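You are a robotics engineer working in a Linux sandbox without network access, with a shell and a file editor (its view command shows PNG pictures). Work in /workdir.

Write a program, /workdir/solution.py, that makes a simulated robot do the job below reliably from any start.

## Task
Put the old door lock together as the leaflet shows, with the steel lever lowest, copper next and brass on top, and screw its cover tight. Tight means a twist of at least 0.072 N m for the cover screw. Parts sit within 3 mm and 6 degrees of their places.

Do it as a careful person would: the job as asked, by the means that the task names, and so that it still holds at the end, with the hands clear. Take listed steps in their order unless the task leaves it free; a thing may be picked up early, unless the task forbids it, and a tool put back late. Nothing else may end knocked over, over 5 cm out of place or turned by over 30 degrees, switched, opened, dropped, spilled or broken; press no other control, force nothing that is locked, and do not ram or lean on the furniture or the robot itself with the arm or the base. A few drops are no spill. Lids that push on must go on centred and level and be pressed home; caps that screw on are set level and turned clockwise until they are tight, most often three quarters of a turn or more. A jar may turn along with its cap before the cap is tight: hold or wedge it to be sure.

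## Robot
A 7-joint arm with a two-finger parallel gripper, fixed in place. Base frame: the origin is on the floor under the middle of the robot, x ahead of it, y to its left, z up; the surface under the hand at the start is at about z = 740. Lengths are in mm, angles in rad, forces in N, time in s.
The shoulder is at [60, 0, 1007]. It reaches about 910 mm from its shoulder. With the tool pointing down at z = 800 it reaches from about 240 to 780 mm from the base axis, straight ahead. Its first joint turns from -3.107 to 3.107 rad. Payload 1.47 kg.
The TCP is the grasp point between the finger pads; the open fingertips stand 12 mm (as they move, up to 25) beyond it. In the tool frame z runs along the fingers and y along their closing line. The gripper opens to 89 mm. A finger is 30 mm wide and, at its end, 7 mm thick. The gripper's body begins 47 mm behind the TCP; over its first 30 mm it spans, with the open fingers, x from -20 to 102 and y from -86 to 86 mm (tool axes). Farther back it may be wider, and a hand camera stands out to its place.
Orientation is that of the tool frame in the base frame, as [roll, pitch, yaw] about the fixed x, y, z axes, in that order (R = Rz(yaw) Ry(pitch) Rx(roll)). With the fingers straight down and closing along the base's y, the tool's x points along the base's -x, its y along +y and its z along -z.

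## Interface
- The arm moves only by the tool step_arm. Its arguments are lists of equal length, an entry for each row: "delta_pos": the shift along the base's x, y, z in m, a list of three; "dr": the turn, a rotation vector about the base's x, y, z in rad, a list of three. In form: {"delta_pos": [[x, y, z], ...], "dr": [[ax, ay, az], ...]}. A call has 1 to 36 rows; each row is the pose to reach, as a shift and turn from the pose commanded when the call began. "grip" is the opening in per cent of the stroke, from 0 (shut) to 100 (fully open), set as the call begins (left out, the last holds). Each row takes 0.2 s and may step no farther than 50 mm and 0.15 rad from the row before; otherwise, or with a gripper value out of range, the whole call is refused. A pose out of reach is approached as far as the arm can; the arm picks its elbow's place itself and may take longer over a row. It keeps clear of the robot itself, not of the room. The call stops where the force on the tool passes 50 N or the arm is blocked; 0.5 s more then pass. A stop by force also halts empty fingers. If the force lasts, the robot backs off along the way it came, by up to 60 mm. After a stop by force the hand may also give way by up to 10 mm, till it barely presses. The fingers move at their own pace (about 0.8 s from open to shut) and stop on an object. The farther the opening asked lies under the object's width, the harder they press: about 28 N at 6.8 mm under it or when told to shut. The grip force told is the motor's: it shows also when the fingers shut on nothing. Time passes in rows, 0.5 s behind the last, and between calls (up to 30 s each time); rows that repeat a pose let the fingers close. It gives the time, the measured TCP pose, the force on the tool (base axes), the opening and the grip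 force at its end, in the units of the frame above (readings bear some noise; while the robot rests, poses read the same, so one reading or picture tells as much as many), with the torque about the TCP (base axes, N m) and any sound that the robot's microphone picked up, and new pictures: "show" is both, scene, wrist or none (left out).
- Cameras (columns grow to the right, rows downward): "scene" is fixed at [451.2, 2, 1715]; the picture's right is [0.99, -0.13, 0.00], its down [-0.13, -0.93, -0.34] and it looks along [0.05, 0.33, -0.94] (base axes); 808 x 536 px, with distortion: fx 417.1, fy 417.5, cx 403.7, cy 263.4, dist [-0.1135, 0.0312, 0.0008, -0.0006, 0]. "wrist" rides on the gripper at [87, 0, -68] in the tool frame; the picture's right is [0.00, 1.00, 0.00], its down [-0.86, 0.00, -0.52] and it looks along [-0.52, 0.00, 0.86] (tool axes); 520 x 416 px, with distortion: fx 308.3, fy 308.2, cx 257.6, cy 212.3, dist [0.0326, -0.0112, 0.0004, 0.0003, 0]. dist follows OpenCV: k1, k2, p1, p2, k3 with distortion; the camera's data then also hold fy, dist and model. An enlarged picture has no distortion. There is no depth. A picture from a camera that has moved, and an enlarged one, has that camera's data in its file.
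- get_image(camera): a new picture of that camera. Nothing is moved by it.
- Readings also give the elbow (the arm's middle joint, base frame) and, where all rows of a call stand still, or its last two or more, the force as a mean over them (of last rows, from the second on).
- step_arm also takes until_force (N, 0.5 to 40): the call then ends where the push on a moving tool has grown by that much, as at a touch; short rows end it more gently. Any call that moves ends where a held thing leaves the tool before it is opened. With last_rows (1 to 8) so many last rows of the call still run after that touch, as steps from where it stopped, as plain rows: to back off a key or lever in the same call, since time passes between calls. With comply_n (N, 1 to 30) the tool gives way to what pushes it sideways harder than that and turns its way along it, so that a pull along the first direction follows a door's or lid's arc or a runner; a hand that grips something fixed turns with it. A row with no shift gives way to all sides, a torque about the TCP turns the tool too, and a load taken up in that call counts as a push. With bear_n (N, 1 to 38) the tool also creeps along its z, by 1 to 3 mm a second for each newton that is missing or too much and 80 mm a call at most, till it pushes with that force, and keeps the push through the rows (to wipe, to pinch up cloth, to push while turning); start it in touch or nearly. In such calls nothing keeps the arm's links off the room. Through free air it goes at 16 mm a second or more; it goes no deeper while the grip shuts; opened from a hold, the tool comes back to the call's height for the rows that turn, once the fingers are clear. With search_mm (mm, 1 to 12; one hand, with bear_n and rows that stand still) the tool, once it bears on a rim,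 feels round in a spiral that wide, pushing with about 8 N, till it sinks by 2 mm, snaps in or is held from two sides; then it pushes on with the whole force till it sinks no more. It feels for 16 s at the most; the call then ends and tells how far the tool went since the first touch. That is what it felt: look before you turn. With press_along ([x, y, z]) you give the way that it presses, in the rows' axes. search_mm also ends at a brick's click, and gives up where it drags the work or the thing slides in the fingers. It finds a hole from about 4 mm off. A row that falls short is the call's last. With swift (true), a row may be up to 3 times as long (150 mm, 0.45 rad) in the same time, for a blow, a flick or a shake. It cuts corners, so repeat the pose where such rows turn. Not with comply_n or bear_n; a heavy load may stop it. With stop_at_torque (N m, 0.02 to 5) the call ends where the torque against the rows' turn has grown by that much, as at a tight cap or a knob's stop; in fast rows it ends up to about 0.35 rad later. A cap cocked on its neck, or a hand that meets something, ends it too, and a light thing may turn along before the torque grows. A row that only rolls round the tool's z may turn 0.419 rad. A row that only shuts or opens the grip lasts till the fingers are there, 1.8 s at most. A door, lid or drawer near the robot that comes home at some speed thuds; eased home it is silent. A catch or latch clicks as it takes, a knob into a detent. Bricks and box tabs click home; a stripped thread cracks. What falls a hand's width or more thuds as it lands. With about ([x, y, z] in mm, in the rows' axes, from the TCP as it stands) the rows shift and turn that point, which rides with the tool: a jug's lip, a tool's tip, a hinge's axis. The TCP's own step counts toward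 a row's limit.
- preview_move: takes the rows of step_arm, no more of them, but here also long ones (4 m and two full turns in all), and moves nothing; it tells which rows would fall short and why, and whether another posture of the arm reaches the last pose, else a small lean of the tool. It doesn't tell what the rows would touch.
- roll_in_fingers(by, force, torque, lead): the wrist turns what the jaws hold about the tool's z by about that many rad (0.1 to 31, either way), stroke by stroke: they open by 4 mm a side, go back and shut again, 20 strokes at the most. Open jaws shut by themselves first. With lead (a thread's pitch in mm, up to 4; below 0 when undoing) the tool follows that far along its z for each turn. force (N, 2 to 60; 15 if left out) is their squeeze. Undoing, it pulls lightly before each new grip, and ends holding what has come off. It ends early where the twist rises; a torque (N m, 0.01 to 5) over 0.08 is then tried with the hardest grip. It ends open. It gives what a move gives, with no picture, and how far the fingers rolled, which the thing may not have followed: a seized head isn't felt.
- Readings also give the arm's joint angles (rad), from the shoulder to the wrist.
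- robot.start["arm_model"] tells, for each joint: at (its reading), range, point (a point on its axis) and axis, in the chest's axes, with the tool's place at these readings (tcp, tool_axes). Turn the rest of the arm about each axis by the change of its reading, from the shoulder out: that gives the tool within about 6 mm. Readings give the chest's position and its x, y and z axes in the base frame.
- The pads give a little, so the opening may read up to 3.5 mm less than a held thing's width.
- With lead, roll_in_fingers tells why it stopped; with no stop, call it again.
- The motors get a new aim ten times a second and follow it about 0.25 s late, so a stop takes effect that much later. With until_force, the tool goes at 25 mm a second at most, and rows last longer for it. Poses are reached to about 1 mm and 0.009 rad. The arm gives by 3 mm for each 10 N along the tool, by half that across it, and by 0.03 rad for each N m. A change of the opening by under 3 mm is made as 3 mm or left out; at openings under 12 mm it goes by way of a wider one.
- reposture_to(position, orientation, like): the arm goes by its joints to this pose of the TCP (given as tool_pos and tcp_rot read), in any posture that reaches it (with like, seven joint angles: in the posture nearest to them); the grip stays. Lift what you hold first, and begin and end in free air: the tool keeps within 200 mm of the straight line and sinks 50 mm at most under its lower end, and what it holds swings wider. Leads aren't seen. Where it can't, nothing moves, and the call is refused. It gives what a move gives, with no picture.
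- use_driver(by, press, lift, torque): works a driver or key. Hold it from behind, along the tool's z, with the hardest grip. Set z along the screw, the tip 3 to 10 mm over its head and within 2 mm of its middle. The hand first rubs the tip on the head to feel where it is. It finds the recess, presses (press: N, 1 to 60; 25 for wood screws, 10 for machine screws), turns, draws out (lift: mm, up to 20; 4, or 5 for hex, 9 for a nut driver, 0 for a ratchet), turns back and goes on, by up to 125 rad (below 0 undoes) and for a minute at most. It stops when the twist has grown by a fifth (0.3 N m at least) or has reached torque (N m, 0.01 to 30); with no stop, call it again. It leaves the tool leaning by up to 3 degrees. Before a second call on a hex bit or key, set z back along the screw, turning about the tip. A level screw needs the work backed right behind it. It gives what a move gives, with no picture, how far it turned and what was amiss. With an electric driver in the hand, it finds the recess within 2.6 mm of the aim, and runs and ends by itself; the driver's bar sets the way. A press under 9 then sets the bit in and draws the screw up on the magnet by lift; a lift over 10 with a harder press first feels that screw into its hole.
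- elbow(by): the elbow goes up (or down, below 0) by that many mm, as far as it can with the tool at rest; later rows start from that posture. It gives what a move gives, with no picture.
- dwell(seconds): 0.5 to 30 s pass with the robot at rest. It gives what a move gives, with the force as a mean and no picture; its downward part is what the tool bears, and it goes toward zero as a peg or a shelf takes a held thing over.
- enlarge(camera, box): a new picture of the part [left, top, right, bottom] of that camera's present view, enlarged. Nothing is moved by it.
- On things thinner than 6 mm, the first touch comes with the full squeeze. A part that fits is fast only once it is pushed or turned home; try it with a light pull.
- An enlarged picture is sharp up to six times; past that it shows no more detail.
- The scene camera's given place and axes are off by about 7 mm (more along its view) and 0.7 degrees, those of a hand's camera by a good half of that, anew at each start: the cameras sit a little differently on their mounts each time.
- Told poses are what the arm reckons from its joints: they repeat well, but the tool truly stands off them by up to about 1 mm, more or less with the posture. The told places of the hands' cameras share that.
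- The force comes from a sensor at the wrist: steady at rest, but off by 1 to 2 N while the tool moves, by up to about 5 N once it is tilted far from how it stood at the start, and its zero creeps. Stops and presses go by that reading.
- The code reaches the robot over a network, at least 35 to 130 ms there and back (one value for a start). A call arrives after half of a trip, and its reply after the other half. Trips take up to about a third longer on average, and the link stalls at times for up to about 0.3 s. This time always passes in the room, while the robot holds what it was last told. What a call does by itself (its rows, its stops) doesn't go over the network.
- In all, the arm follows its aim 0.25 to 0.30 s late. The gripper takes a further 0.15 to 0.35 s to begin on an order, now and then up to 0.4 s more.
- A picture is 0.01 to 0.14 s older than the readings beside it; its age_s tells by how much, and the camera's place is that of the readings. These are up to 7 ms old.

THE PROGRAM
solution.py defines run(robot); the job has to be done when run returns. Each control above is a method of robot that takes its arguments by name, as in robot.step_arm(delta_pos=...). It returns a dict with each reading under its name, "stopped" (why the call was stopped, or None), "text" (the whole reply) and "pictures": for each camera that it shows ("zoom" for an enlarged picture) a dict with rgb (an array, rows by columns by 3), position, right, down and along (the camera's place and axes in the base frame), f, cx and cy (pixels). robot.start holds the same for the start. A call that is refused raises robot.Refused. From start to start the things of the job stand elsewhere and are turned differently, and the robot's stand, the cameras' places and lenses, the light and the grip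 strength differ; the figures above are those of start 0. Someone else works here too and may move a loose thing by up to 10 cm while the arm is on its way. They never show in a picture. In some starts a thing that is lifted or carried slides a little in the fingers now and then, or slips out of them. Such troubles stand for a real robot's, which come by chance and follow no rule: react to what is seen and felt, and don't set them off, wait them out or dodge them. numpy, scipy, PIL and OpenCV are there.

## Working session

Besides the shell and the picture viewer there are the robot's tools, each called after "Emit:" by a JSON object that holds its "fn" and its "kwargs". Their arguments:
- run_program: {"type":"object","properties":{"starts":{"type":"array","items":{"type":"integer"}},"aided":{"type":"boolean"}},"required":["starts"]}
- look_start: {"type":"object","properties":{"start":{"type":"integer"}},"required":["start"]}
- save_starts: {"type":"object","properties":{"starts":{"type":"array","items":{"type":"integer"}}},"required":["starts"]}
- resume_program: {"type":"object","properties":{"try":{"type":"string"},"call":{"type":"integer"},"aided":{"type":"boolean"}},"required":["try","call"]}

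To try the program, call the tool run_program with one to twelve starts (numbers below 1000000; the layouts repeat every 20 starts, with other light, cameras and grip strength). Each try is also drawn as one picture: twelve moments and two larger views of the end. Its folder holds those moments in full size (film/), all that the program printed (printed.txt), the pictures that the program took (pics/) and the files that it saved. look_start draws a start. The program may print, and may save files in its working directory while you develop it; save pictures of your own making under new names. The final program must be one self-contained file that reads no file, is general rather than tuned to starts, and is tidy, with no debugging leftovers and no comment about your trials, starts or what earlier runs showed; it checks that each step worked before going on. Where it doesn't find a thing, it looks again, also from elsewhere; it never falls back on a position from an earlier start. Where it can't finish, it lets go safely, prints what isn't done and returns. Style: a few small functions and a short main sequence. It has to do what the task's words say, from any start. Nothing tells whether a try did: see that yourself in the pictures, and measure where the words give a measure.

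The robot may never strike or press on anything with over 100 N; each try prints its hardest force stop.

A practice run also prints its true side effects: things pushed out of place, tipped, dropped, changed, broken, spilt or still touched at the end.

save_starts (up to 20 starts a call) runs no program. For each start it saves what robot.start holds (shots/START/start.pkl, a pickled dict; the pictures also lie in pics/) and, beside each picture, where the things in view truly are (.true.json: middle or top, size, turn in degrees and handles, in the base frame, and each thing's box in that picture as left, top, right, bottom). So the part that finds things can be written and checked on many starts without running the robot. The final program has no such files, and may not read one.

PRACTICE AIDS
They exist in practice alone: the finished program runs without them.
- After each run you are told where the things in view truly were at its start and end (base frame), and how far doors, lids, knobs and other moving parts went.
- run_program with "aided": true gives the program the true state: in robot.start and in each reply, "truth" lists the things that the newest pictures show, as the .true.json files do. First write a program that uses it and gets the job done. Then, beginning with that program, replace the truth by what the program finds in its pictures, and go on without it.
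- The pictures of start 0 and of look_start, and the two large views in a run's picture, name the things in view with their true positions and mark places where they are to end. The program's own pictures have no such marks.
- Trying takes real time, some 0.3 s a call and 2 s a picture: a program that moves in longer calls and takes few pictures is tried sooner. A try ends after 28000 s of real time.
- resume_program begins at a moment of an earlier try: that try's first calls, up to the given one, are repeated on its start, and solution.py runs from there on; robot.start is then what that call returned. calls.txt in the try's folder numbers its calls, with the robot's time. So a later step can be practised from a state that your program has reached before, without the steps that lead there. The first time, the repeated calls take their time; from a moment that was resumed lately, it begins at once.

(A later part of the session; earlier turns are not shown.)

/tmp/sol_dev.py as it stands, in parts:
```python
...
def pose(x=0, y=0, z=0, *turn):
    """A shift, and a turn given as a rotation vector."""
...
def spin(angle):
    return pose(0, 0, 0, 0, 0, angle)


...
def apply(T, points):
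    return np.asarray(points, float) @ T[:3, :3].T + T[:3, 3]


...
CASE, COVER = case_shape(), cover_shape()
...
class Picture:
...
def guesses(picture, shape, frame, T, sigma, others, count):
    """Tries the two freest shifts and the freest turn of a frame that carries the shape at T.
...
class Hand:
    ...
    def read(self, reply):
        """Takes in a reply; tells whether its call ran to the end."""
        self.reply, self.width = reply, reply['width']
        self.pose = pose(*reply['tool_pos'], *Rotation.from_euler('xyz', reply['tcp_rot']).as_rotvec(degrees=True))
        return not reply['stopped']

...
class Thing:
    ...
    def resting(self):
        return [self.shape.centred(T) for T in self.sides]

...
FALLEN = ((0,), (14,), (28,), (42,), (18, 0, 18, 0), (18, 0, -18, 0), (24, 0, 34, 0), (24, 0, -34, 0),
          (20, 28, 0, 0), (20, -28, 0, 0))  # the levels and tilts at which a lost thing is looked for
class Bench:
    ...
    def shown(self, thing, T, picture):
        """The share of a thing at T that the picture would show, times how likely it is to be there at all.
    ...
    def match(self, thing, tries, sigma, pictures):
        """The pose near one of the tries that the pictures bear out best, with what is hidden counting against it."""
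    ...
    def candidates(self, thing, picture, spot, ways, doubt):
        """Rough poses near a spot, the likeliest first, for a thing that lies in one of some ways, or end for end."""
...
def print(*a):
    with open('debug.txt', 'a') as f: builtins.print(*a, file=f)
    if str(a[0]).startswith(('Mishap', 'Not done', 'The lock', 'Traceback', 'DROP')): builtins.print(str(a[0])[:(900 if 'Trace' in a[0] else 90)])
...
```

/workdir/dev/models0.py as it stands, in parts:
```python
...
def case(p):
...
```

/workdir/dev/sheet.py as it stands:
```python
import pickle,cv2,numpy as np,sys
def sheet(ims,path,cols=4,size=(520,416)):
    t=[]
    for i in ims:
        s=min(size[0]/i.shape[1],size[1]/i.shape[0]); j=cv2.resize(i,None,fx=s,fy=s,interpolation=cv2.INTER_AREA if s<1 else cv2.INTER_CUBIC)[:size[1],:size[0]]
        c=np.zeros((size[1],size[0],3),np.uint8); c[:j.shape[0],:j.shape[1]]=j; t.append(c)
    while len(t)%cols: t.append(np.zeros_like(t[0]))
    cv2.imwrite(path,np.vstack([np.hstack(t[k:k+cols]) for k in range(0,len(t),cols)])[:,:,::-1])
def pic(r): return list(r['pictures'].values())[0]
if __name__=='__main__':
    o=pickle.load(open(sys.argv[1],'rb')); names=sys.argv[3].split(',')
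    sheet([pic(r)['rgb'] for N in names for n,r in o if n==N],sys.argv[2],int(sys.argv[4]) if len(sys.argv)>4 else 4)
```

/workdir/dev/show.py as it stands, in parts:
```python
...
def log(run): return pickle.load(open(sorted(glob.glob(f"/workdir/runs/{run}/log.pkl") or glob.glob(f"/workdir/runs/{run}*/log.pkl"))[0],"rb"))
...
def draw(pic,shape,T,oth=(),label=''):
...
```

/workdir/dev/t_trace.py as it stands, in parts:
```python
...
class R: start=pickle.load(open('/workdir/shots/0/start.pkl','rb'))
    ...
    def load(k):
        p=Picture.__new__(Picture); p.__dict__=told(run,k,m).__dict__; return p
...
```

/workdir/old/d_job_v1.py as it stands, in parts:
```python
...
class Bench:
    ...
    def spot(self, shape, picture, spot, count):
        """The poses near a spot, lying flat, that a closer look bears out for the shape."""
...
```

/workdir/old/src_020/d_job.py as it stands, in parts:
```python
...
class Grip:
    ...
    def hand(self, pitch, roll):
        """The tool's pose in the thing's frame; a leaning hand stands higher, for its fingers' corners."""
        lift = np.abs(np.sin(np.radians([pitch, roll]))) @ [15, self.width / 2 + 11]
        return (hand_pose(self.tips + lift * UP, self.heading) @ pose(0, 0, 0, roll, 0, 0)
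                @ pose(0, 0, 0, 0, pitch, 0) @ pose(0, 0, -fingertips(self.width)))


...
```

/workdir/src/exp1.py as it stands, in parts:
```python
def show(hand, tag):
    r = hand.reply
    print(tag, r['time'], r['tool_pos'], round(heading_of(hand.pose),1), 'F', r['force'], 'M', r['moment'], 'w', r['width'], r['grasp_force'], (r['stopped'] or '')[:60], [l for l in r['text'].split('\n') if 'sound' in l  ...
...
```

```bash
cd /workdir; grep -n "changes\|inspected\|Mishap\|STOP\|== \|  over\|plan\|lowered\|shut" runs/024_start40/debug.txt | awk '/pick screw/{f=1} f' | grep -v "over \[.*\] 300" | cut -c1-210 | head -90; cat dev/show.py dev/mix.py dev/t_trace.py
```

```text
847:== pick screw 920.6
848:   plan WORK 8.6 tip [ 0.  0. 13.] pitch 0 slant 1 roll -57 play 9 clash [0, 0, 11] up [ 0.   -0.01  1.  ]
851:   lowered 0.55 [-0.49 -0.73] t 935.6 F [-0.2, 0.0, 0.0] M [0.0, -0.04, 0.01] w 17.6
852:   shut 9.0
863:== put screw 939.7
864:   STOP stopped in row 20: the held thing left the tool; the commanded pose is now the measured one t 945.2 F [-0.2, -0.1, -0.3] M [0.01, -0.03, 0.0] w 0.0
865:Mishap with the screw: stopped in row 20: the held thing left the tool; the commanded pose is now the measured one
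876:  changes [-15.  12.] [[-32, -26], [80, -186], [292, -70], [228, -122]]
877:  over [-32 -26] 250
1002:  inspected screw 0.24 (array([387.5, 380. , 775.1]), 'up', array([-0.13,  0.35,  0.93]), -97, 'log', 638) []
1003:  over [  80 -186] 220
1007:  over [292 -70] 280
1011:  over [ 228 -122] 250
1015:  over [-210  130] 220
1017:  over [-210  -70] 220
1019:  over [   0 -140] 220
1025:  over [240 -90] 220
1051:  over [240 130] 220
1057:  over [20 90] 220
1060:Mishap with the screw: it was not found
1071:  changes [-15.  12.] [[-32, -26], [-68, 26], [244, -126], [292, -74]]
1072:  over [-32 -26] 280
1197:  inspected screw 0.27 (array([383.7, 379.7, 786.8]), 'up', array([ 0.19,  0.18, -0.96]), -84, 'log', 788) []
1198:  over [-68  26] 250
1202:  over [ 244 -126] 220
1206:  over [292 -74] 280
1210:  over [-210  130] 250
1220:  over [-210  -70] 250
1222:  over [   0 -140] 250
1224:  over [240 -90] 250
1238:  over [240 130] 250
1240:  over [20 90] 250
1243:Mishap with the screw: it was not found
1254:  changes [-15.  12.] [[-32, -26], [-68, 26], [248, -130], [292, -90]]
1255:  over [-32 -26] 220
1380:  inspected screw 0.25 (array([388.9, 377.4, 775.1]), 'up', array([ 0.5 , -0.02,  0.87]), -14, 'log', 929) []
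1381:  over [-68  26] 280
1385:  over [ 248 -130] 250
1389:  over [292 -90] 220
1393:  over [-210  130] 280
1395:  over [-210  -70] 280
1397:  over [   0 -140] 280
1399:  over [240 -90] 280
1409:  over [240 130] 280
1415:  over [20 90] 280
1418:Mishap with the screw: it was not found
1429:  changes [-15.  12.] [[-32, -26], [12, 10], [-68, 26], [292, -70]]
1430:  over [-32 -26] 250
1555:  inspected screw 0.4 (array([372.8, 388.5, 781. ]), 'up', array([-0.98,  0.18,  0.03]), -143, 'log', 1064) []
1556:  over [12 10] 220
1681:  inspected screw 0.28 (array([455.8, 379.3, 792.3]), 'up', array([-0.11,  0.32, -0.94]), 38, 'log', 1182) []
1682:  over [-68  26] 280
1686:  over [292 -70] 250
1690:== pick screw 1472.0
1691:   plan pinch 8.6 tip [ 0.  1. 13.] pitch 18 slant 10 roll -89 play 9 clash [0, 0, 19] up [-0.98  0.18  0.03]
1693:Mishap with the screw: it was no longer where it had been seen
1704:  changes [-48. -31.] [[-40, -30], [196, -70], [292, -74]]
1705:  over [-40 -30] 220
1830:  inspected screw 0.43 (array([372.7, 388.5, 781.8]), 'up', array([-0.99, -0.01,  0.1 ]), 130, 'log', 1307) []
1831:  over [196 -70] 280
1835:  over [292 -74] 250
1839:== pick screw 1576.6
1840:   plan pinch 8.6 tip [-10.   0.  12.] pitch 63 slant -1 roll -93 play 9 clash [0, 0, 8] up [-0.99 -0.01  0.1 ]
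1843:   lowered 1.37 [0.97 0.02] t 1599.4 F [1.6, 0.3, -0.2] M [-0.1, 0.02, -0.23] w 17.6
1844:   shut 0.0
1845:Mishap with the screw: the fingers did not shut on it
1856:  changes [-48. -31.] [[-40, -30], [-64, 26], [-48, -154], [84, 98]]
1857:  over [-40 -30] 220
1982:  inspected screw 0.46 (array([372.8, 388.6, 780.8]), 'up', array([-1.  , -0.01,  0.03]), 119, 'log', 1433) []
1983:  over [-64  26] 280
1987:  over [ -48 -154] 250
1991:  over [84 98] 220
1995:== pick screw 1700.8
1996:   plan pinch 8.6 tip [-0. -2. 15.] pitch -9 slant 0 roll 88 play 9 clash [0, 0, 20] up [-1.   -0.01  0.03]
1998:Mishap with the screw: it was no longer where it had been seen
2009:  changes [-48. -31.] [[-40, -30], [-116, -90], [-188, -94], [240, -126]]
2010:  over [-40 -30] 280
2135:  inspected screw 0.4 (array([372.9, 388.4, 781.3]), 'up', array([-0.98, -0.19,  0.03]), 55, 'log', 1560) []
2136:  over [-116  -90] 250
2140:  over [-188  -94] 220
2144:  over [ 240 -126] 280
2148:== pick screw 1824.5
2149:   plan pinch 8.6 tip [-0. -2. 15.] pitch -9 slant 11 roll 87 play 9 clash [0, 0, 43] up [-0.98 -0.19  0.03]
2151:Mishap with the screw: it was no longer where it had been seen
"""show.py RUN n,n,n [cols] : overlays of logged fits"""
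import sys,pickle,glob
sys.path.insert(0,'/workdir/dev')
exec(''.join(open(f'/workdir/src/{f}.py').read() for f in ('a_shapes','b_vision')))
from sheet import sheet
np.set_printoptions(precision=2,suppress=True,linewidth=200)
LEVER14,LEVER15,LEVER16=lever_shape(13.6,6.9),lever_shape(14.7,7.7),lever_shape(16,8.4)
def log(run): return pickle.load(open(sorted(glob.glob(f"/workdir/runs/{run}/log.pkl") or glob.glob(f"/workdir/runs/{run}*/log.pkl"))[0],"rb"))
def pics(e): return [Picture(dict(d,rgb=cv2.imdecode(d['rgb'],1)),m) for d,m in e['pictures']]
def others(e): return [(globals()[n],P) for n,P in e['others'] if n in globals()]
def draw(pic,shape,T,oth=(),label=''):
    gain=min(3,230/np.percentile(pic.rgb,99))
    im=cv2.resize(np.clip(pic.rgb*gain,0,255).astype(np.uint8),None,fx=2,fy=2,interpolation=cv2.INTER_CUBIC)
    i=pic.outline(shape,T,oth); C=inv(pic.camera)@T
    if len(i):
        w=nearest_edges(pic,shape,i,C,.25)[2]
        for u,k in zip(pic.project(apply(C,shape.points[i])),w): cv2.circle(im,(int(round((u[0]*2+.5)*4)),int(round((u[1]*2+.5)*4))),7,(0,255,0) if k>.3 else (255,0,255),-1,cv2.LINE_AA,2)
    cv2.putText(im,label,(8,34),0,1.1,(255,255,0),2)
    return im
if __name__=='__main__':
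    L=log(sys.argv[1]); ims=[]
    for n in eval('['+sys.argv[2]+']'):
        e=L[n]
        for p in pics(e): ims.append(draw(p,globals()[e['shape']],e['R'],others(e),f"{n} {e['shape']} {e['fit']:.2f}"))
    cols=int(sys.argv[3]) if len(sys.argv)>3 else 3; w=min(1040,2000//cols)
    sheet(ims,'/workdir/pics/a.png',cols,(w,w*4//5))
"""mix.py cols RUN:n,n RUN:n ... : overlays from several runs"""
from show import *
ims=[]
for a in sys.argv[2:]:
    run,ns=a.split(':'); L=log(run)
    for n in eval('['+ns+']'):
        e=L[n]; ims.append(draw(pics(e)[-1],globals()[e['shape']],e['R'],others(e),f"{n} {e['shape']} {e['fit']:.2f}"))
cols=int(sys.argv[1]); w=min(1040,2000//cols)
sheet(ims,'/workdir/pics/a.png',cols,(w,w*4//5))
import sys,json,time,pickle
import show
exec(''.join(open(f'/workdir/src/{f}.py').read() for f in ('a_shapes','b_vision','c_arm','d_job')))
class R: start=pickle.load(open('/workdir/shots/0/start.pkl','rb'))
def crop(run,k,m,point,margin):
    d=json.load(open(f'/workdir/runs/{run}/pics/{k:03d}_zoom.json')); d['rgb']=cv2.imread(f'/workdir/runs/{run}/pics/{k:03d}_zoom.png')[:,:,::-1].copy()
    p=Picture(d,m); q=apply(inv(p.camera),point); u=p.project(q); s=min(2.5,max(1,208/(margin*p.f/q[2])))
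    A=np.array([[s,0,260-s*u[0]],[0,s,208-s*u[1]]]); d['rgb']=cv2.warpAffine(d['rgb'],A,(520,416),flags=cv2.INTER_CUBIC)
    d['cx'],d['cy']=A@[d['cx'],d['cy'],1]; d['f']*=s
    if 'fy' in d: d['fy']*=s
    return Picture(d,m)
VIEWS={1:[(574,261),(565,270),(582,279),(557,287)],2:[(1083,574),(1091,565),(1101,582),(1099,557)],4:[(819,560),(827,552),(836,577),(844,569)],5:[(560,327),(552,319),(569,310)]}
CASES=[('023_start4',104,'hub',(545,-194,751)),('023_start4',480,'screw',(603,-152,750)),('023_start4',1029,'key',(580,-153,762)),('023_start0',407,'screw',(538,334,743)),('023_start0',937,'key',(517,179,753)),('023_start0',543,'knob',(546,308,774))]
ims=[]
for n in map(int,sys.argv[1]):
    run,k,name,true=CASES[n]
    L=show.log(run); m=L[100]['pictures'][0][1]; b=Bench(R); b.table=741; t=[p for p in b.parts if p.name==name][0]
    e=[e for e in L[130:] if e['shape']==name.upper() and e['wary']][0]
    oth=[(globals().get(n) or getattr(show,n),P) for n,P in e['others'] if n not in('FINGER','X')]; b.others=lambda but:oth; b.hand.fingers=lambda:[]
    from t_tray import told
    b.case.pose=[P for s_,P in oth if s_ is CASE][0]; b.first_views=[Picture.__new__(Picture) for _ in VIEWS[n]]
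    def load(k):
        p=Picture.__new__(Picture); p.__dict__=told(run,k,m).__dict__; return p
    b.first_views=[load(q) for _,q in VIEWS[n]]; it=iter(VIEWS[n]); b.look_over=lambda *a:(load(next(it)[0]),None)
    b.hand.width=88.8; t.last_seen=apply(inv(b.case.pose),true)[:2]+[15,10]
    P=b.changes(t); print('changes',P.tolist(),'true',apply(inv(b.case.pose),true).round())
    spot=b.case.pose@pose(*P[0],-21); doubt=8+t.shape.radius/4; t0=time.time()
    picture=crop(run,k,m,spot[:3,3],t.shape.radius+2*doubt)
    ways=[pose(0,0,*level)@side for level,side in product(FALLEN,t.resting())]
    C=b.candidates(t,picture,spot,ways,(doubt,doubt)); t1=time.time()
    print(name,len(C),[int(norm(apply(c[0],t.shape.middle)-true)) for c in C[:12]])
    T,fit=b.match(t,sum(C[:12],[]) or [spot@ways[0]],[6,6,5,4,4,5],[picture])
    print('   ',round(fit,2),apply(T,t.shape.middle).round(),true,T[2,:3].round(2),'%.0fs %.0fs'%(t1-t0,time.time()-t1))
    ims.append(show.draw(picture,t.shape,T,oth,f'{name} {fit:.2f}'))
show.sheet(ims,'/workdir/pics/a.png',3,(660,528))
```

```bash
cd /workdir/dev; python show.py 024_start40 "1066,1182,1064,1100" 3; sed -n 1556,1590p ../runs/024_start40/debug.txt | cut -c1-200
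```

```text
  over [12 10] 220
      [1065] SCREW fit 0.39 at [20. 19. 31.] moved [ 0.46  0.07 -0.4 ] [-1.17 -1.18 -0.01] 0.1s
      [1066] SCREW fit 0.39 at [20. 19. 30.] moved [ 0.46  0.06 -0.6 ] [ 1.18  1.1  -0.  ] 0.1s
      [1067] SCREW fit 0.38 at [20. 19. 30.] moved [ 0.46  0.03 -0.53] [-0.64 -1.45 -0.01] 0.1s
      [1068] SCREW fit 0.38 at [20. 19. 31.] moved [ 0.45  0.03 -0.39] [ 0.62  1.48 -0.01] 0.1s
      [1069] SCREW fit 0.35 at [21. 20. 16.] moved [ 0.09  0.18 -0.93] [ 0.18  0.03 -0.01] 0.1s
      [1070] SCREW fit 0.36 at [21. 20. 16.] moved [ 0.14  0.2  -1.27] [-0.32 -0.04  0.02] 0.1s
      [1071] SCREW fit 0.38 at [20. 19. 31.] moved [ 0.45  0.03 -0.39] [ 0.62  1.48 -0.01] 0.1s
      [1072] SCREW fit 0.38 at [20. 19. 30.] moved [ 0.46  0.03 -0.53] [-0.64 -1.45 -0.01] 0.1s
      [1073] SCREW fit 0.36 at [21. 20. 16.] moved [ 0.08  0.18 -0.96] [-0.06  0.17 -0.02] 0.1s
      [1074] SCREW fit 0.36 at [21. 20. 16.] moved [ 0.08  0.18 -0.96] [ 0.06 -0.17 -0.02] 0.1s
      [1075] SCREW fit 0.39 at [20. 19. 31.] moved [ 0.46  0.05 -0.33] [-1.55 -0.59  0.  ] 0.1s
      [1076] SCREW fit 0.40 at [20. 19. 31.] moved [ 0.46  0.06 -0.37] [ 1.57  0.58 -0.  ] 0.1s
      [1077] SCREW fit 0.36 at [21. 20. 16.] moved [ 0.09  0.2  -1.03] [-0.17 -0.11  0.  ] 0.1s
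      [1078] SCREW fit 0.36 at [21. 20. 16.] moved [ 0.09  0.2  -1.03] [0.17 0.11 0.  ] 0.1s
      [1079] SCREW fit 0.36 at [20. 20. 16.] moved [-0.01  0.2  -0.75] [-0.26 -0.03 -0.  ] 0.1s
      [1080] SCREW fit 0.36 at [20. 20. 16.] moved [-0.01  0.2  -0.76] [ 0.26  0.03 -0.  ] 0.1s
      [1081] SCREW fit 0.35 at [19. 19. 31.] moved [-0.12  0.39  0.33] [0.04 0.29 0.  ] 0.1s
      [1082] SCREW fit 0.35 at [19. 19. 31.] moved [-0.12  0.39  0.33] [-0.04 -0.29  0.  ] 0.1s
      [1083] SCREW fit 0.30 at [19. 18. 30.] moved [-0.67 -0.54 -0.73] [-0.14 -0.17  0.01] 0.1s
      [1084] SCREW fit 0.34 at [19. 19. 31.] moved [-0.09  0.36  0.12] [0.24 0.08 0.  ] 0.1s
      [1085] SCREW fit 0.34 at [19. 19. 31.] moved [-0.11  0.34  0.14] [-0.06  0.2   0.  ] 0.1s
      [1086] SCREW fit 0.34 at [19. 19. 31.] moved [-0.11  0.34  0.14] [ 0.06 -0.2   0.  ] 0.1s
      [1087] SCREW fit 0.35 at [19. 19. 31.] moved [-0.12  0.39  0.33] [-0.04 -0.29  0.  ] 0.1s
      [1088] SCREW fit 0.35 at [19. 19. 31.] moved [-0.12  0.39  0.33] [0.04 0.29 0.  ] 0.1s
      [1089] SCREW fit 0.42 at [20. 19. 31.] moved [-0.   -0.02 -0.06] [0.22 0.17 0.  ] 0.1s
    match screw 0.41 [456. 376. 792.] [ 0.    0.03 -1.  ]
      [1090] SCREW fit 0.21 at [20. 18. 31.] moved [ 0.29 -0.57  0.61] [-0.18  0.22 -0.01] 0.1s
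      [1091] SCREW fit 0.22 at [20. 18. 31.] moved [ 0.69 -0.4   0.37] [ 0.34 -1.14  0.02] 0.1s
      [1092] SCREW fit 0.20 at [20. 18. 31.] moved [ 0.51 -0.43  0.19] [-0.65  0.44  0.  ] 0.1s
      [1093] SCREW fit 0.21 at [20. 18. 31.] moved [ 0.69 -0.46  0.45] [ 0.47 -0.94  0.03] 0.1s
      [1094] SCREW fit 0.20 at [20. 18. 31.] moved [ 0.47 -0.4  -0.04] [-0.48  0.36  0.04] 0.1s
      [1095] SCREW fit 0.28 at [22. 20. 18.] moved [1.02 0.45 0.58] [ 0.34  0.64 -0.05] 0.1s
      [1096] SCREW fit 0.29 at [22. 20. 17.] moved [1.1  0.34 0.48] [-0.31 -0.5  -0.05] 0.1s
      [1097] SCREW fit 0.20 at [20. 18. 31.] moved [ 0.47 -0.4  -0.04] [-0.48  0.36  0.04] 0.1s
```

View /workdir/pics/a.png

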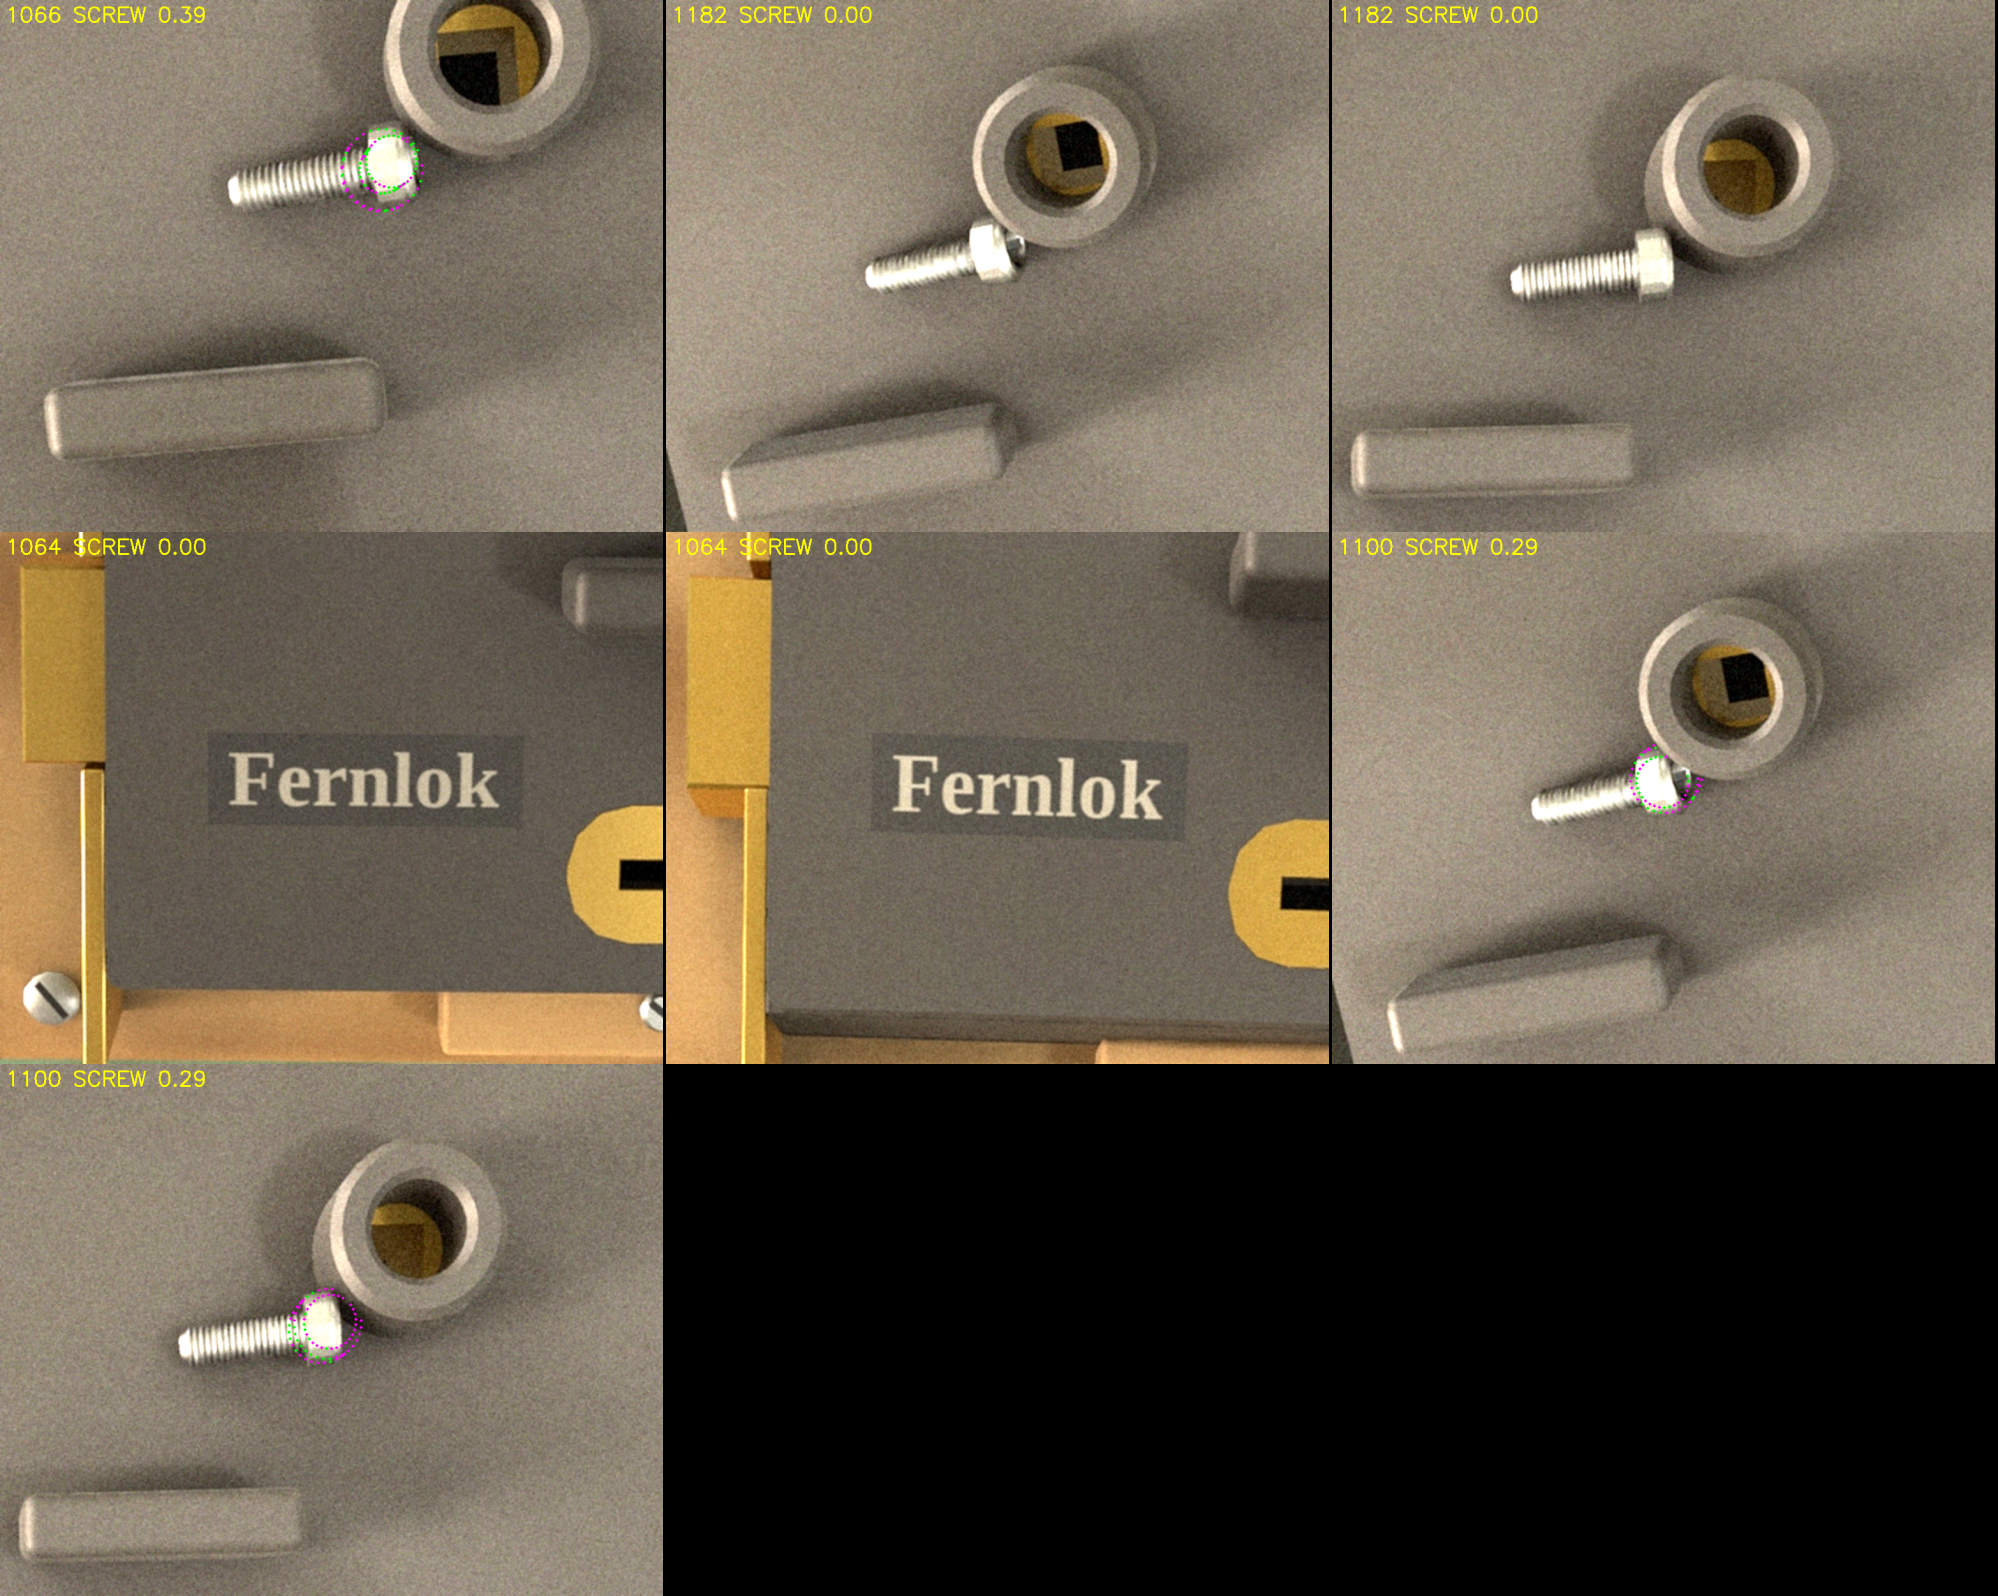

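```bash
cd /workdir; cat src/trial.py; cat dev/sub.py; cat dev/t_tray.py | head -20; sed -n 280,292p src/d_job.py; cat dev/brief.sh
```

```text
# parts are laid on a wrong side or released on purpose, to try the recovery
_rng = np.random.default_rng()
SKIP = {'dead bolt', 'steel lever', 'copper lever', 'brass lever', 'screwdriver'}
FLIP = {'hub': (1, 2, 3, 4), 'latch bolt': (2, 3), 'rose': (1,)}
DROP = {n: _rng.uniform(0.15, 0.6) for n in ('screw', 'knob', 'key')}
ATTEMPTS = 4
_along, _grips, _persist = Hand.run_along, Thing.grips, Bench.persist
def _run_along(self, poses):
    b = _B[0]
    if b.load is not None and b.load.name in DROP and len(poses) > 4:
        share = DROP.pop(b.load.name)
        way = np.cumsum([norm((B - A)[:3, 3]) for A, B in zip([self.pose] + poses, poses)])
        k = max(1, int(np.searchsorted(way, share * way[-1])))
        _along(self, poses[:k])
        print(f'DROP {b.load.name} share {share:.2f} at {apply(_cf(self.pose @ b.held), b.load.shape.middle).round()}')
        self.follow([self.pose] * 3, grip=min(100.0, (self.width + 8) / STROKE * 100))
        self.follow([self.pose] * 3, grip=0.0)
        raise Trouble('released')
    _along(self, poses)
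Hand.run_along = _run_along
def _spoil(bench, part):
    if part.pose is None: bench.search(part)
    sides, k = part.sides, _rng.choice(FLIP[part.name])
    print(f'DROP {part.name} onto side {k} {sides[k][2, :3]}')
    part.sides, Thing.grips = [sides[k], *sides], lambda t: []
    try:
        bench.pick(part); bench.lay()
    finally:
        part.sides, Thing.grips = sides, _grips
def _go_on(self, step, thing):
    if thing.name in SKIP or step is run_down: return
    if thing.name in FLIP:
        try: _spoil(self, thing)
        except Trouble as t:
            print('Mishap in spoiling', t); self.recover()
        print('== spoilt')
    try:
        _persist(self, step, thing)
    except Trouble as t:
        print('Not done:', t)
        if thing.name == 'cover': raise
Bench.persist = _go_on
def sub(p,*pairs):
    s=open('/workdir/src/'+p+'.py').read()
    for a,b in pairs:
        assert s.count(a)==1,(a,s.count(a))
        s=s.replace(a,b)
    open('/workdir/src/'+p+'.py','w').write(s)
import sys,json
sys.path.insert(0,'/workdir/dev')
from show import *
def told(run,k,mount):
    d=json.load(open(f'/workdir/runs/{run}/pics/{k:03d}_zoom.json')); d['rgb']=cv2.imread(f'/workdir/runs/{run}/pics/{k:03d}_zoom.png')[:,:,::-1].copy()
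    return Picture(d,mount)
if __name__=='__main__':
    ims=[]
    for run,case,ks in ('022_start4',pose(569.39,-34.72,761.81,0,0,-89.39),(40,42)),('022_start0',pose(427.37,378.61,761.42,0,0,-45.03),()):
        L=log(run); m=L[100]['pictures'][0][1]
        for k in ks:
            p=told(run,k,m); print(p.camera[:3,3]); T=case@pose(-219.5,-76,-21)
            ims.append(draw(p,TRAY,T,(),str(k)))
    L=log('022_start4')
    for n in (569,587): ims.append(draw(pics(L[n])[0],TRAY,T,(),str(n)))
    sheet(ims,'/workdir/pics/a.png',2,(1000,800))
        error = hand.lower(floor, beyond=15)
        hand.rise(40)
        if abs(error) > 12:
            raise Trouble('the floor of the case was not felt where it was seen')
        hand.mount = inv(hand.told_camera) @ pose(0, 0, -error) @ hand.told_camera @ pose(*x[:6])
        self.table = case[2, 3] + error - FLOOR
        self.case.pose = pose(*case[:2, 3], self.table + FLOOR) @ spin(bearing(case[:3, 0]))

    def look_over(self, place, distance, margin=np.inf):
        """A picture from straight over a place about the case, and that place's frame on the bench."""
        spot = self.case.pose @ pose(*place, -FLOOR)
        self.travel(self.hand.viewpoint(spot[:3, 3], distance))
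        self.hand.grip(STROKE)
#!/bin/bash
# brief.sh RUN 'from-regex' lines
awk "/$2/{f=1} f" /workdir/runs/$1/debug.txt | grep -v -E '^      \[|guess|    match|    colour|^  over|== pick|   check|STOP' | sed -e 's/ F \[.*\] w/ w/' -e 's/array//g' -e 's/np.float64//g' -e 's/  */ /g' | cut -c1-200 | head -${3:-40}
```

```bash
cd /workdir; grep -n "changes\|inspected\|Mishap\|STOP\|== \|plan\|lowered\|shut\|held\|check" runs/024_start45/debug.txt | awk '/pick screwdriver/{f=1} f' | cut -c1-210 | head -60; tail -3 runs/024_start45/printed.txt
```

```text
592:== pick screwdriver 778.5
593:   plan WORK 32 tip [148.   0.  -0.] pitch 57 slant 0 roll 94 play 9 clash [0, 0, 0] up [0.05 0.   1.  ]
596:   lowered 0.18 [ 0.12 -0.26] t 794.7 F [-0.1, -0.3, -0.2] M [0.05, 0.01, -0.02] w 40.9
597:   shut 33.7
603:   held [-0.47 -0.04  0.06] [ 0.15 -0.31 -0.3 ] t 798.5 F [-0.2, -0.5, -1.7] M [0.1, 0.02, -0.06] w 33.7
604:== sweep 798.5
605:   STOP stopped in row 9: the held thing left the tool; the commanded pose is now the measured one t 802.6 F [0.5, -0.3, -0.2] M [0.1, 0.09, 0.03] w 0.0
606:Mishap with the screwdriver: stopped in row 9: the held thing left the tool; the commanded pose is now the measured one
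609:== pick screwdriver 815.6
616:  changes [ -43. -108.] [[-44, -106]]
708:  inspected screwdriver 0.55 (array([292.5, 304.1, 753.9]), 'up', array([0.05, 0.  , 1.  ]), -69, 'log', 416) []
709:   plan WORK 32 tip [148.   0.  -0.] pitch 57 slant 0 roll 74 play 9 clash [0, 0, 0] up [0.05 0.   1.  ]
712:   lowered -0.50 [-0.93  0.55] t 911.7 F [-0.1, -1.1, -0.4] M [0.14, 0.01, -0.05] w 41.2
713:   shut 33.7
723:   held [ 0.14  0.03 -0.32] [ 0.63 -1.22 -1.05] t 915.5 F [-0.1, -0.5, -1.3] M [0.07, 0.0, -0.03] w 33.7
724:== sweep 915.5
732:   held [-0.8  -0.14 -0.17] [ 0.02 -0.02 -0.03] t 927.8 F [-0.2, -0.8, -1.4] M [0.13, -0.05, 0.05] w 33.7
739:   held [-0.27  0.69 -0.31] [-0.05  0.41  0.07] t 935.9 F [-0.2, -0.7, -1.1] M [0.1, -0.03, 0.04] w 33.7
741:   lowered -0.91 [0.15 0.28] t 946.5 F [0.3, -0.7, 0.0] M [0.17, -0.11, 0.06] w 33.7
759:== sweep 970.5
767:   held [ 0.19  0.36 -0.02] [-0.22 -0.05  0.33] t 973.2 F [-0.2, -0.9, -1.0] M [0.12, -0.02, 0.05] w 33.7
774:   held [ 0.08 -0.2   0.04] [ 0.   -0.13 -0.03] t 981.5 F [-0.4, -0.9, -1.3] M [0.15, -0.07, 0.06] w 33.7
776:   lowered -1.11 [0.33 0.97] t 992.1 F [-0.3, -1.4, -1.2] M [0.12, -0.11, 0.06] w 33.7
798:== lay screwdriver at [ -31. -150.] -6 tilt 10 fall 0 lean 51 roll 93 rest [0.05 0.   1.  ]
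799:   lowered -3.91 [-3.12  0.89] t 1029.5 F [-0.3, -0.9, 0.4] M [0.26, 0.13, -0.04] w 32.0
800:   check
802:== pick rose 1033.2
803:   plan WORK 46 tip [ 0.  6. -1.] pitch 0 slant 0 roll 12 play 9 clash [0, 0, 0] up [ 0. -0.  1.]
804:Mishap with the rose: the arm fell short
807:== pick rose 1054.0
808:   plan WORK 46 tip [ 0.  6. -1.] pitch 0 slant 0 roll 12 play 9 clash [0, 0, 0] up [ 0. -0.  1.]
811:   lowered 0.20 [0.14 0.41] t 1067.8 F [-0.1, -1.0, 0.0] M [0.17, 0.0, 0.0] w 55.1
812:   shut 45.5
818:   held [-0.13 -0.54 -0.18] [0.1  0.35 0.12] t 1071.9 F [-0.1, -1.3, -0.8] M [0.21, -0.01, 0.0] w 45.5
819:== put rose 1071.9
825:   held [ 0.42  0.05 -0.1 ] [ 0.16  0.05 -0.04] t 1076.8 F [-0.6, -1.1, -1.2] M [0.17, -0.08, 0.0] w 45.5
827:   lowered 0.02 [0.24 0.07] t 1089.6 F [-0.3, -1.0, -0.4] M [0.15, -0.04, 0.0] w 45.5
828:   check
830:== pick key 1093.3
831:   plan WORK 4 tip [ 0.  0. 48.] pitch 0 slant 0 roll 113 play 9 clash [0, 0, 0] up [ 0. -0.  1.]
834:   lowered -1.02 [-0.43 -0.84] t 1107.7 F [-0.1, -1.1, -0.5] M [0.17, 0.01, 0.0] w 12.9
835:   shut 4.0
841:   held [ 0.13 -0.21 -0.04] [ 0.11  0.35 -0.23] t 1111.7 F [-0.2, -1.1, -1.1] M [0.17, -0.02, 0.0] w 4.0
842:== put key 1111.7
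852:   held [ 0.51 -0.02  1.54] [-0.23 -0.57 -0.8 ] t 1116.2 F [-0.5, -0.7, -0.4] M [0.11, -0.07, 0.01] w 4.0
854:   lowered 1.19 [-0.22  0.81] t 1129.4 F [-0.3, -1.1, -0.1] M [0.17, -0.05, 0.0] w 4.0
855:   check
857:== pick knob 1132.6
858:   plan WORK 50.4 tip [ 0.  0. 50.] pitch 0 slant 0 roll 29 play 9 clash [0, 0, 0] up [ 0. -0.  1.]
861:   lowered -0.16 [-0.12  0.73] t 1148.5 F [-0.5, -1.2, -0.3] M [0.19, -0.07, 0.0] w 59.7
862:   shut 50.2
868:   held [-0.25  0.22  0.11] [ 0.07 -0.45 -0.01] t 1152.9 F [-0.6, -1.0, -1.9] M [0.16, -0.08, 0.0] w 50.2
869:== put knob 1152.9
875:   held [-0.26  0.13  0.05] [ 0.04  0.03 -0.01] t 1157.6 F [0.0, -0.9, -1.8] M [0.15, 0.01, 0.01] w 50.2
877:   lowered 0.62 [0.4  0.43] t 1171.9 F [-0.3, -0.8, -0.5] M [0.16, -0.03, 0.0] w 50.2
878:   check
880:The lock is put together; its screw held 0.21 N m.
Mishap with the screwdriver: stopped in row 9: the held thing left the tool; the commanded
Mishap with the rose: the arm fell short
The lock is put together; its screw held 0.21 N m.
```

```bash
cd /workdir; sed -n 798,802p runs/024_start45/debug.txt | cut -c1-200; ls runs/024_start45/film; ls runs/024_start45/pics | tail -44 | grep png | head -30
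```

```text
== lay screwdriver at [ -31. -150.] -6 tilt 10 fall 0 lean 51 roll 93 rest [0.05 0.   1.  ]
   lowered -3.91 [-3.12  0.89] t 1029.5 F [-0.3, -0.9, 0.4] M [0.26, 0.13, -0.04] w 32.0
   check
      [452] DRIVER fit 0.66 at [ -31. -147.   -8.] moved [-0.05  3.05  0.34] [-0.13 -0.3  -1.43] 0.2s
== pick rose 1033.2
00_0s.png
01_45s.png
02_85s.png
03_129s.png
04_193s.png
05_276s.png
06_425s.png
07_589s.png
08_769s.png
09_907s.png
10_1061s.png
11_1180s.png
596_zoom.png
602_zoom.png
603_zoom.png
641_zoom.png
652_zoom.png
654_zoom.png
661_zoom.png
663_zoom.png
664_zoom.png
675_zoom.png
678_zoom.png
680_zoom.png
687_zoom.png
689_zoom.png
690_zoom.png
702_zoom.png
705_zoom.png
707_zoom.png
715_zoom.png
717_zoom.png
718_zoom.png
731_zoom.png
```

View /workdir/runs/024_start45/film.png

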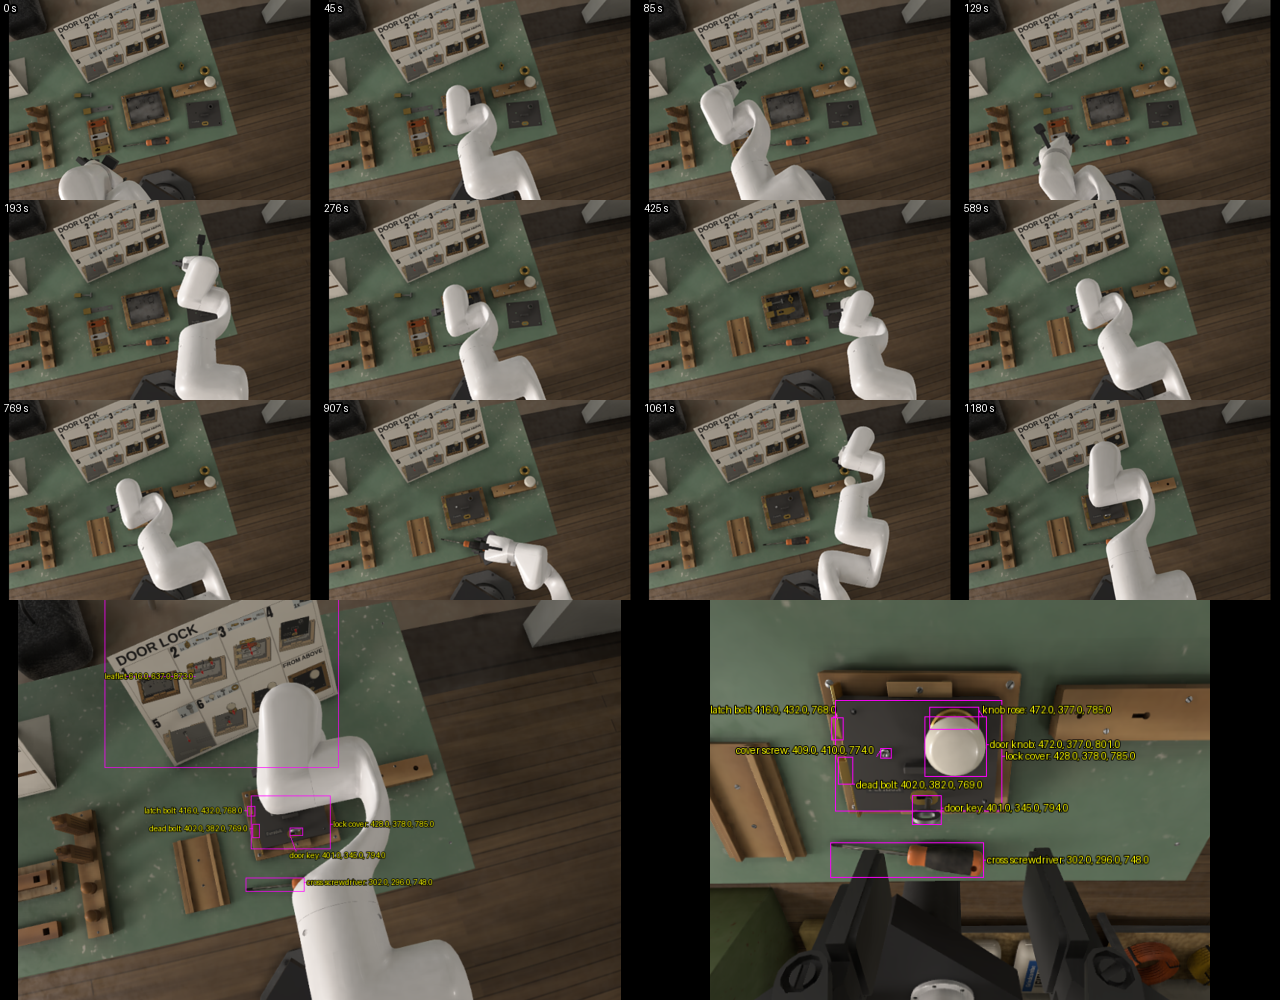

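```bash
cd /workdir/dev; cat > t_screw.py <<'E'
import sys,json,time,pickle
import show
exec(''.join(open(f'/workdir/src/{f}.py').read() for f in ('a_shapes','b_vision','c_arm','d_job')))
class R: start=pickle.load(open('/workdir/shots/0/start.pkl','rb'))
L=show.log('024_start40'); b=Bench(R); t=b.screw
def pic(n,k=0):
    d,m=L[n]['pictures'][k]; return Picture(dict(d,rgb=cv2.imdecode(d['rgb'],1)),m)
e=L[1066]
oth=[(globals().get(n) or getattr(show,n),P) for n,P in e['others'] if n not in('FINGER','X')]; b.others=lambda but:oth; b.hand.fingers=lambda:[]
b.case.pose=[P for s_,P in oth if s_ is CASE][0]; b.table=b.case.pose[2,3]-21
p=pic(1066); spot=b.case.pose@pose(12,10,-21); doubt=8+t.shape.radius/4
class V:
    def sample(s,n,pts): return np.ones(len(pts))
b.news=[(V(),None)]
sigma=np.r_[doubt,doubt,.1,.1,.1,1e3]
for level in (28,42):
  for side in t.resting():
    way=pose(0,0,level)@side
    print(level,side[2,:3].round(1),[(round(float(s),2),x[[0,1,5]].round().tolist(),round(b.shown(t,spot@pose(*x)@way,p),2)) for s,x in guesses(p,t.shape,spot,spot@way,sigma,(),4)[0]])
ways=[pose(0,0,*level)@side for level,side in product(FALLEN,t.resting())]
C=b.candidates(t,p,spot,ways,(doubt,doubt))
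print([(apply(inv(b.case.pose)@c[0],t.shape.middle).round().tolist(),round(c[0][2,2],1)) for c in C[:30]])
T=b.case.pose@pose(14,17,20.5)@t.resting()[0]
T,fit=b.match(t,[T@spin(0), b.case.pose@pose(14,17,20.5)@spin(180)@t.resting()[0]],[6,6,5,4,4,5],[p]); print(fit,apply(inv(b.case.pose)@T,t.shape.middle))
P=[pic(1182,0),pic(1182,1)]
T2,fit2=b.match(t,[T],[8,8,4,4,4,5],P); print(fit2,apply(inv(b.case.pose)@T2,t.shape.middle))
show.sheet([show.draw(p,t.shape,T,oth,f'{fit:.2f}')]+[show.draw(q,t.shape,T2,oth,f'{fit2:.2f}') for q in P],'/workdir/pics/a.png',3,(660,528))
E
python t_screw.py
```

```text
28 [-1.   0.   0.1] [(0.15, [2.0, 9.0, 0.0], 0.0), (0.15, [-23.0, -15.0, -172.0], 0.0), (0.13, [-23.0, -18.0, 172.0], 0.0), (0.12, [8.0, 6.0, 55.0], 0.0)]
28 [0. 0. 1.] [(0.23, [8.0, 9.0, -70.0], 0.96), (0.23, [8.0, 9.0, -125.0], 0.96), (0.23, [8.0, 9.0, 133.0], 0.96), (0.22, [8.0, 9.0, 110.0], 0.96)]
28 [ 0.  0. -1.] [(0.24, [8.0, 9.0, -157.0], 0.37), (0.23, [8.0, 9.0, -94.0], 0.38), (0.23, [8.0, 9.0, 110.0], 0.37), (0.23, [8.0, 9.0, -39.0], 0.37)]
42 [-1.   0.   0.1] [(0.15, [1.0, 9.0, 8.0], 0.94), (0.14, [-21.0, -14.0, -180.0], 0.33), (0.12, [-21.0, -17.0, 172.0], 0.43), (0.11, [0.0, 15.0, 16.0], 0.7)]
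42 [0. 0. 1.] [(0.19, [8.0, 8.0, 133.0], 1.0), (0.19, [8.0, 8.0, -102.0], 1.0), (0.19, [8.0, 8.0, 78.0], 1.0), (0.19, [8.0, 8.0, -125.0], 1.0)]
42 [ 0.  0. -1.] [(0.21, [8.0, 8.0, -94.0], 1.0), (0.21, [8.0, 8.0, -70.0], 1.0), (0.21, [8.0, 8.0, 110.0], 1.0), (0.21, [8.0, 8.0, -117.0], 1.0)]
[([20.0, 19.0, 17.0], np.float64(1.0)), ([20.0, 19.0, 17.0], np.float64(1.0)), ([20.0, 19.0, 17.0], np.float64(1.0)), ([20.0, 19.0, 17.0], np.float64(1.0)), ([20.0, 18.0, 31.0], np.float64(-1.0)), ([20.0, 18.0, 31.0], np.float64(-1.0)), ([20.0, 18.0, 31.0], np.float64(-1.0)), ([20.0, 18.0, 31.0], np.float64(-1.0)), ([20.0, 18.0, 31.0], np.float64(1.0)), ([20.0, 18.0, 31.0], np.float64(1.0)), ([20.0, 18.0, 31.0], np.float64(1.0)), ([20.0, 18.0, 31.0], np.float64(1.0))]
0.3370279592345951 [13.45 19.59 23.25]
0.3159477810483353 [13.65 19.32 23.  ]
```

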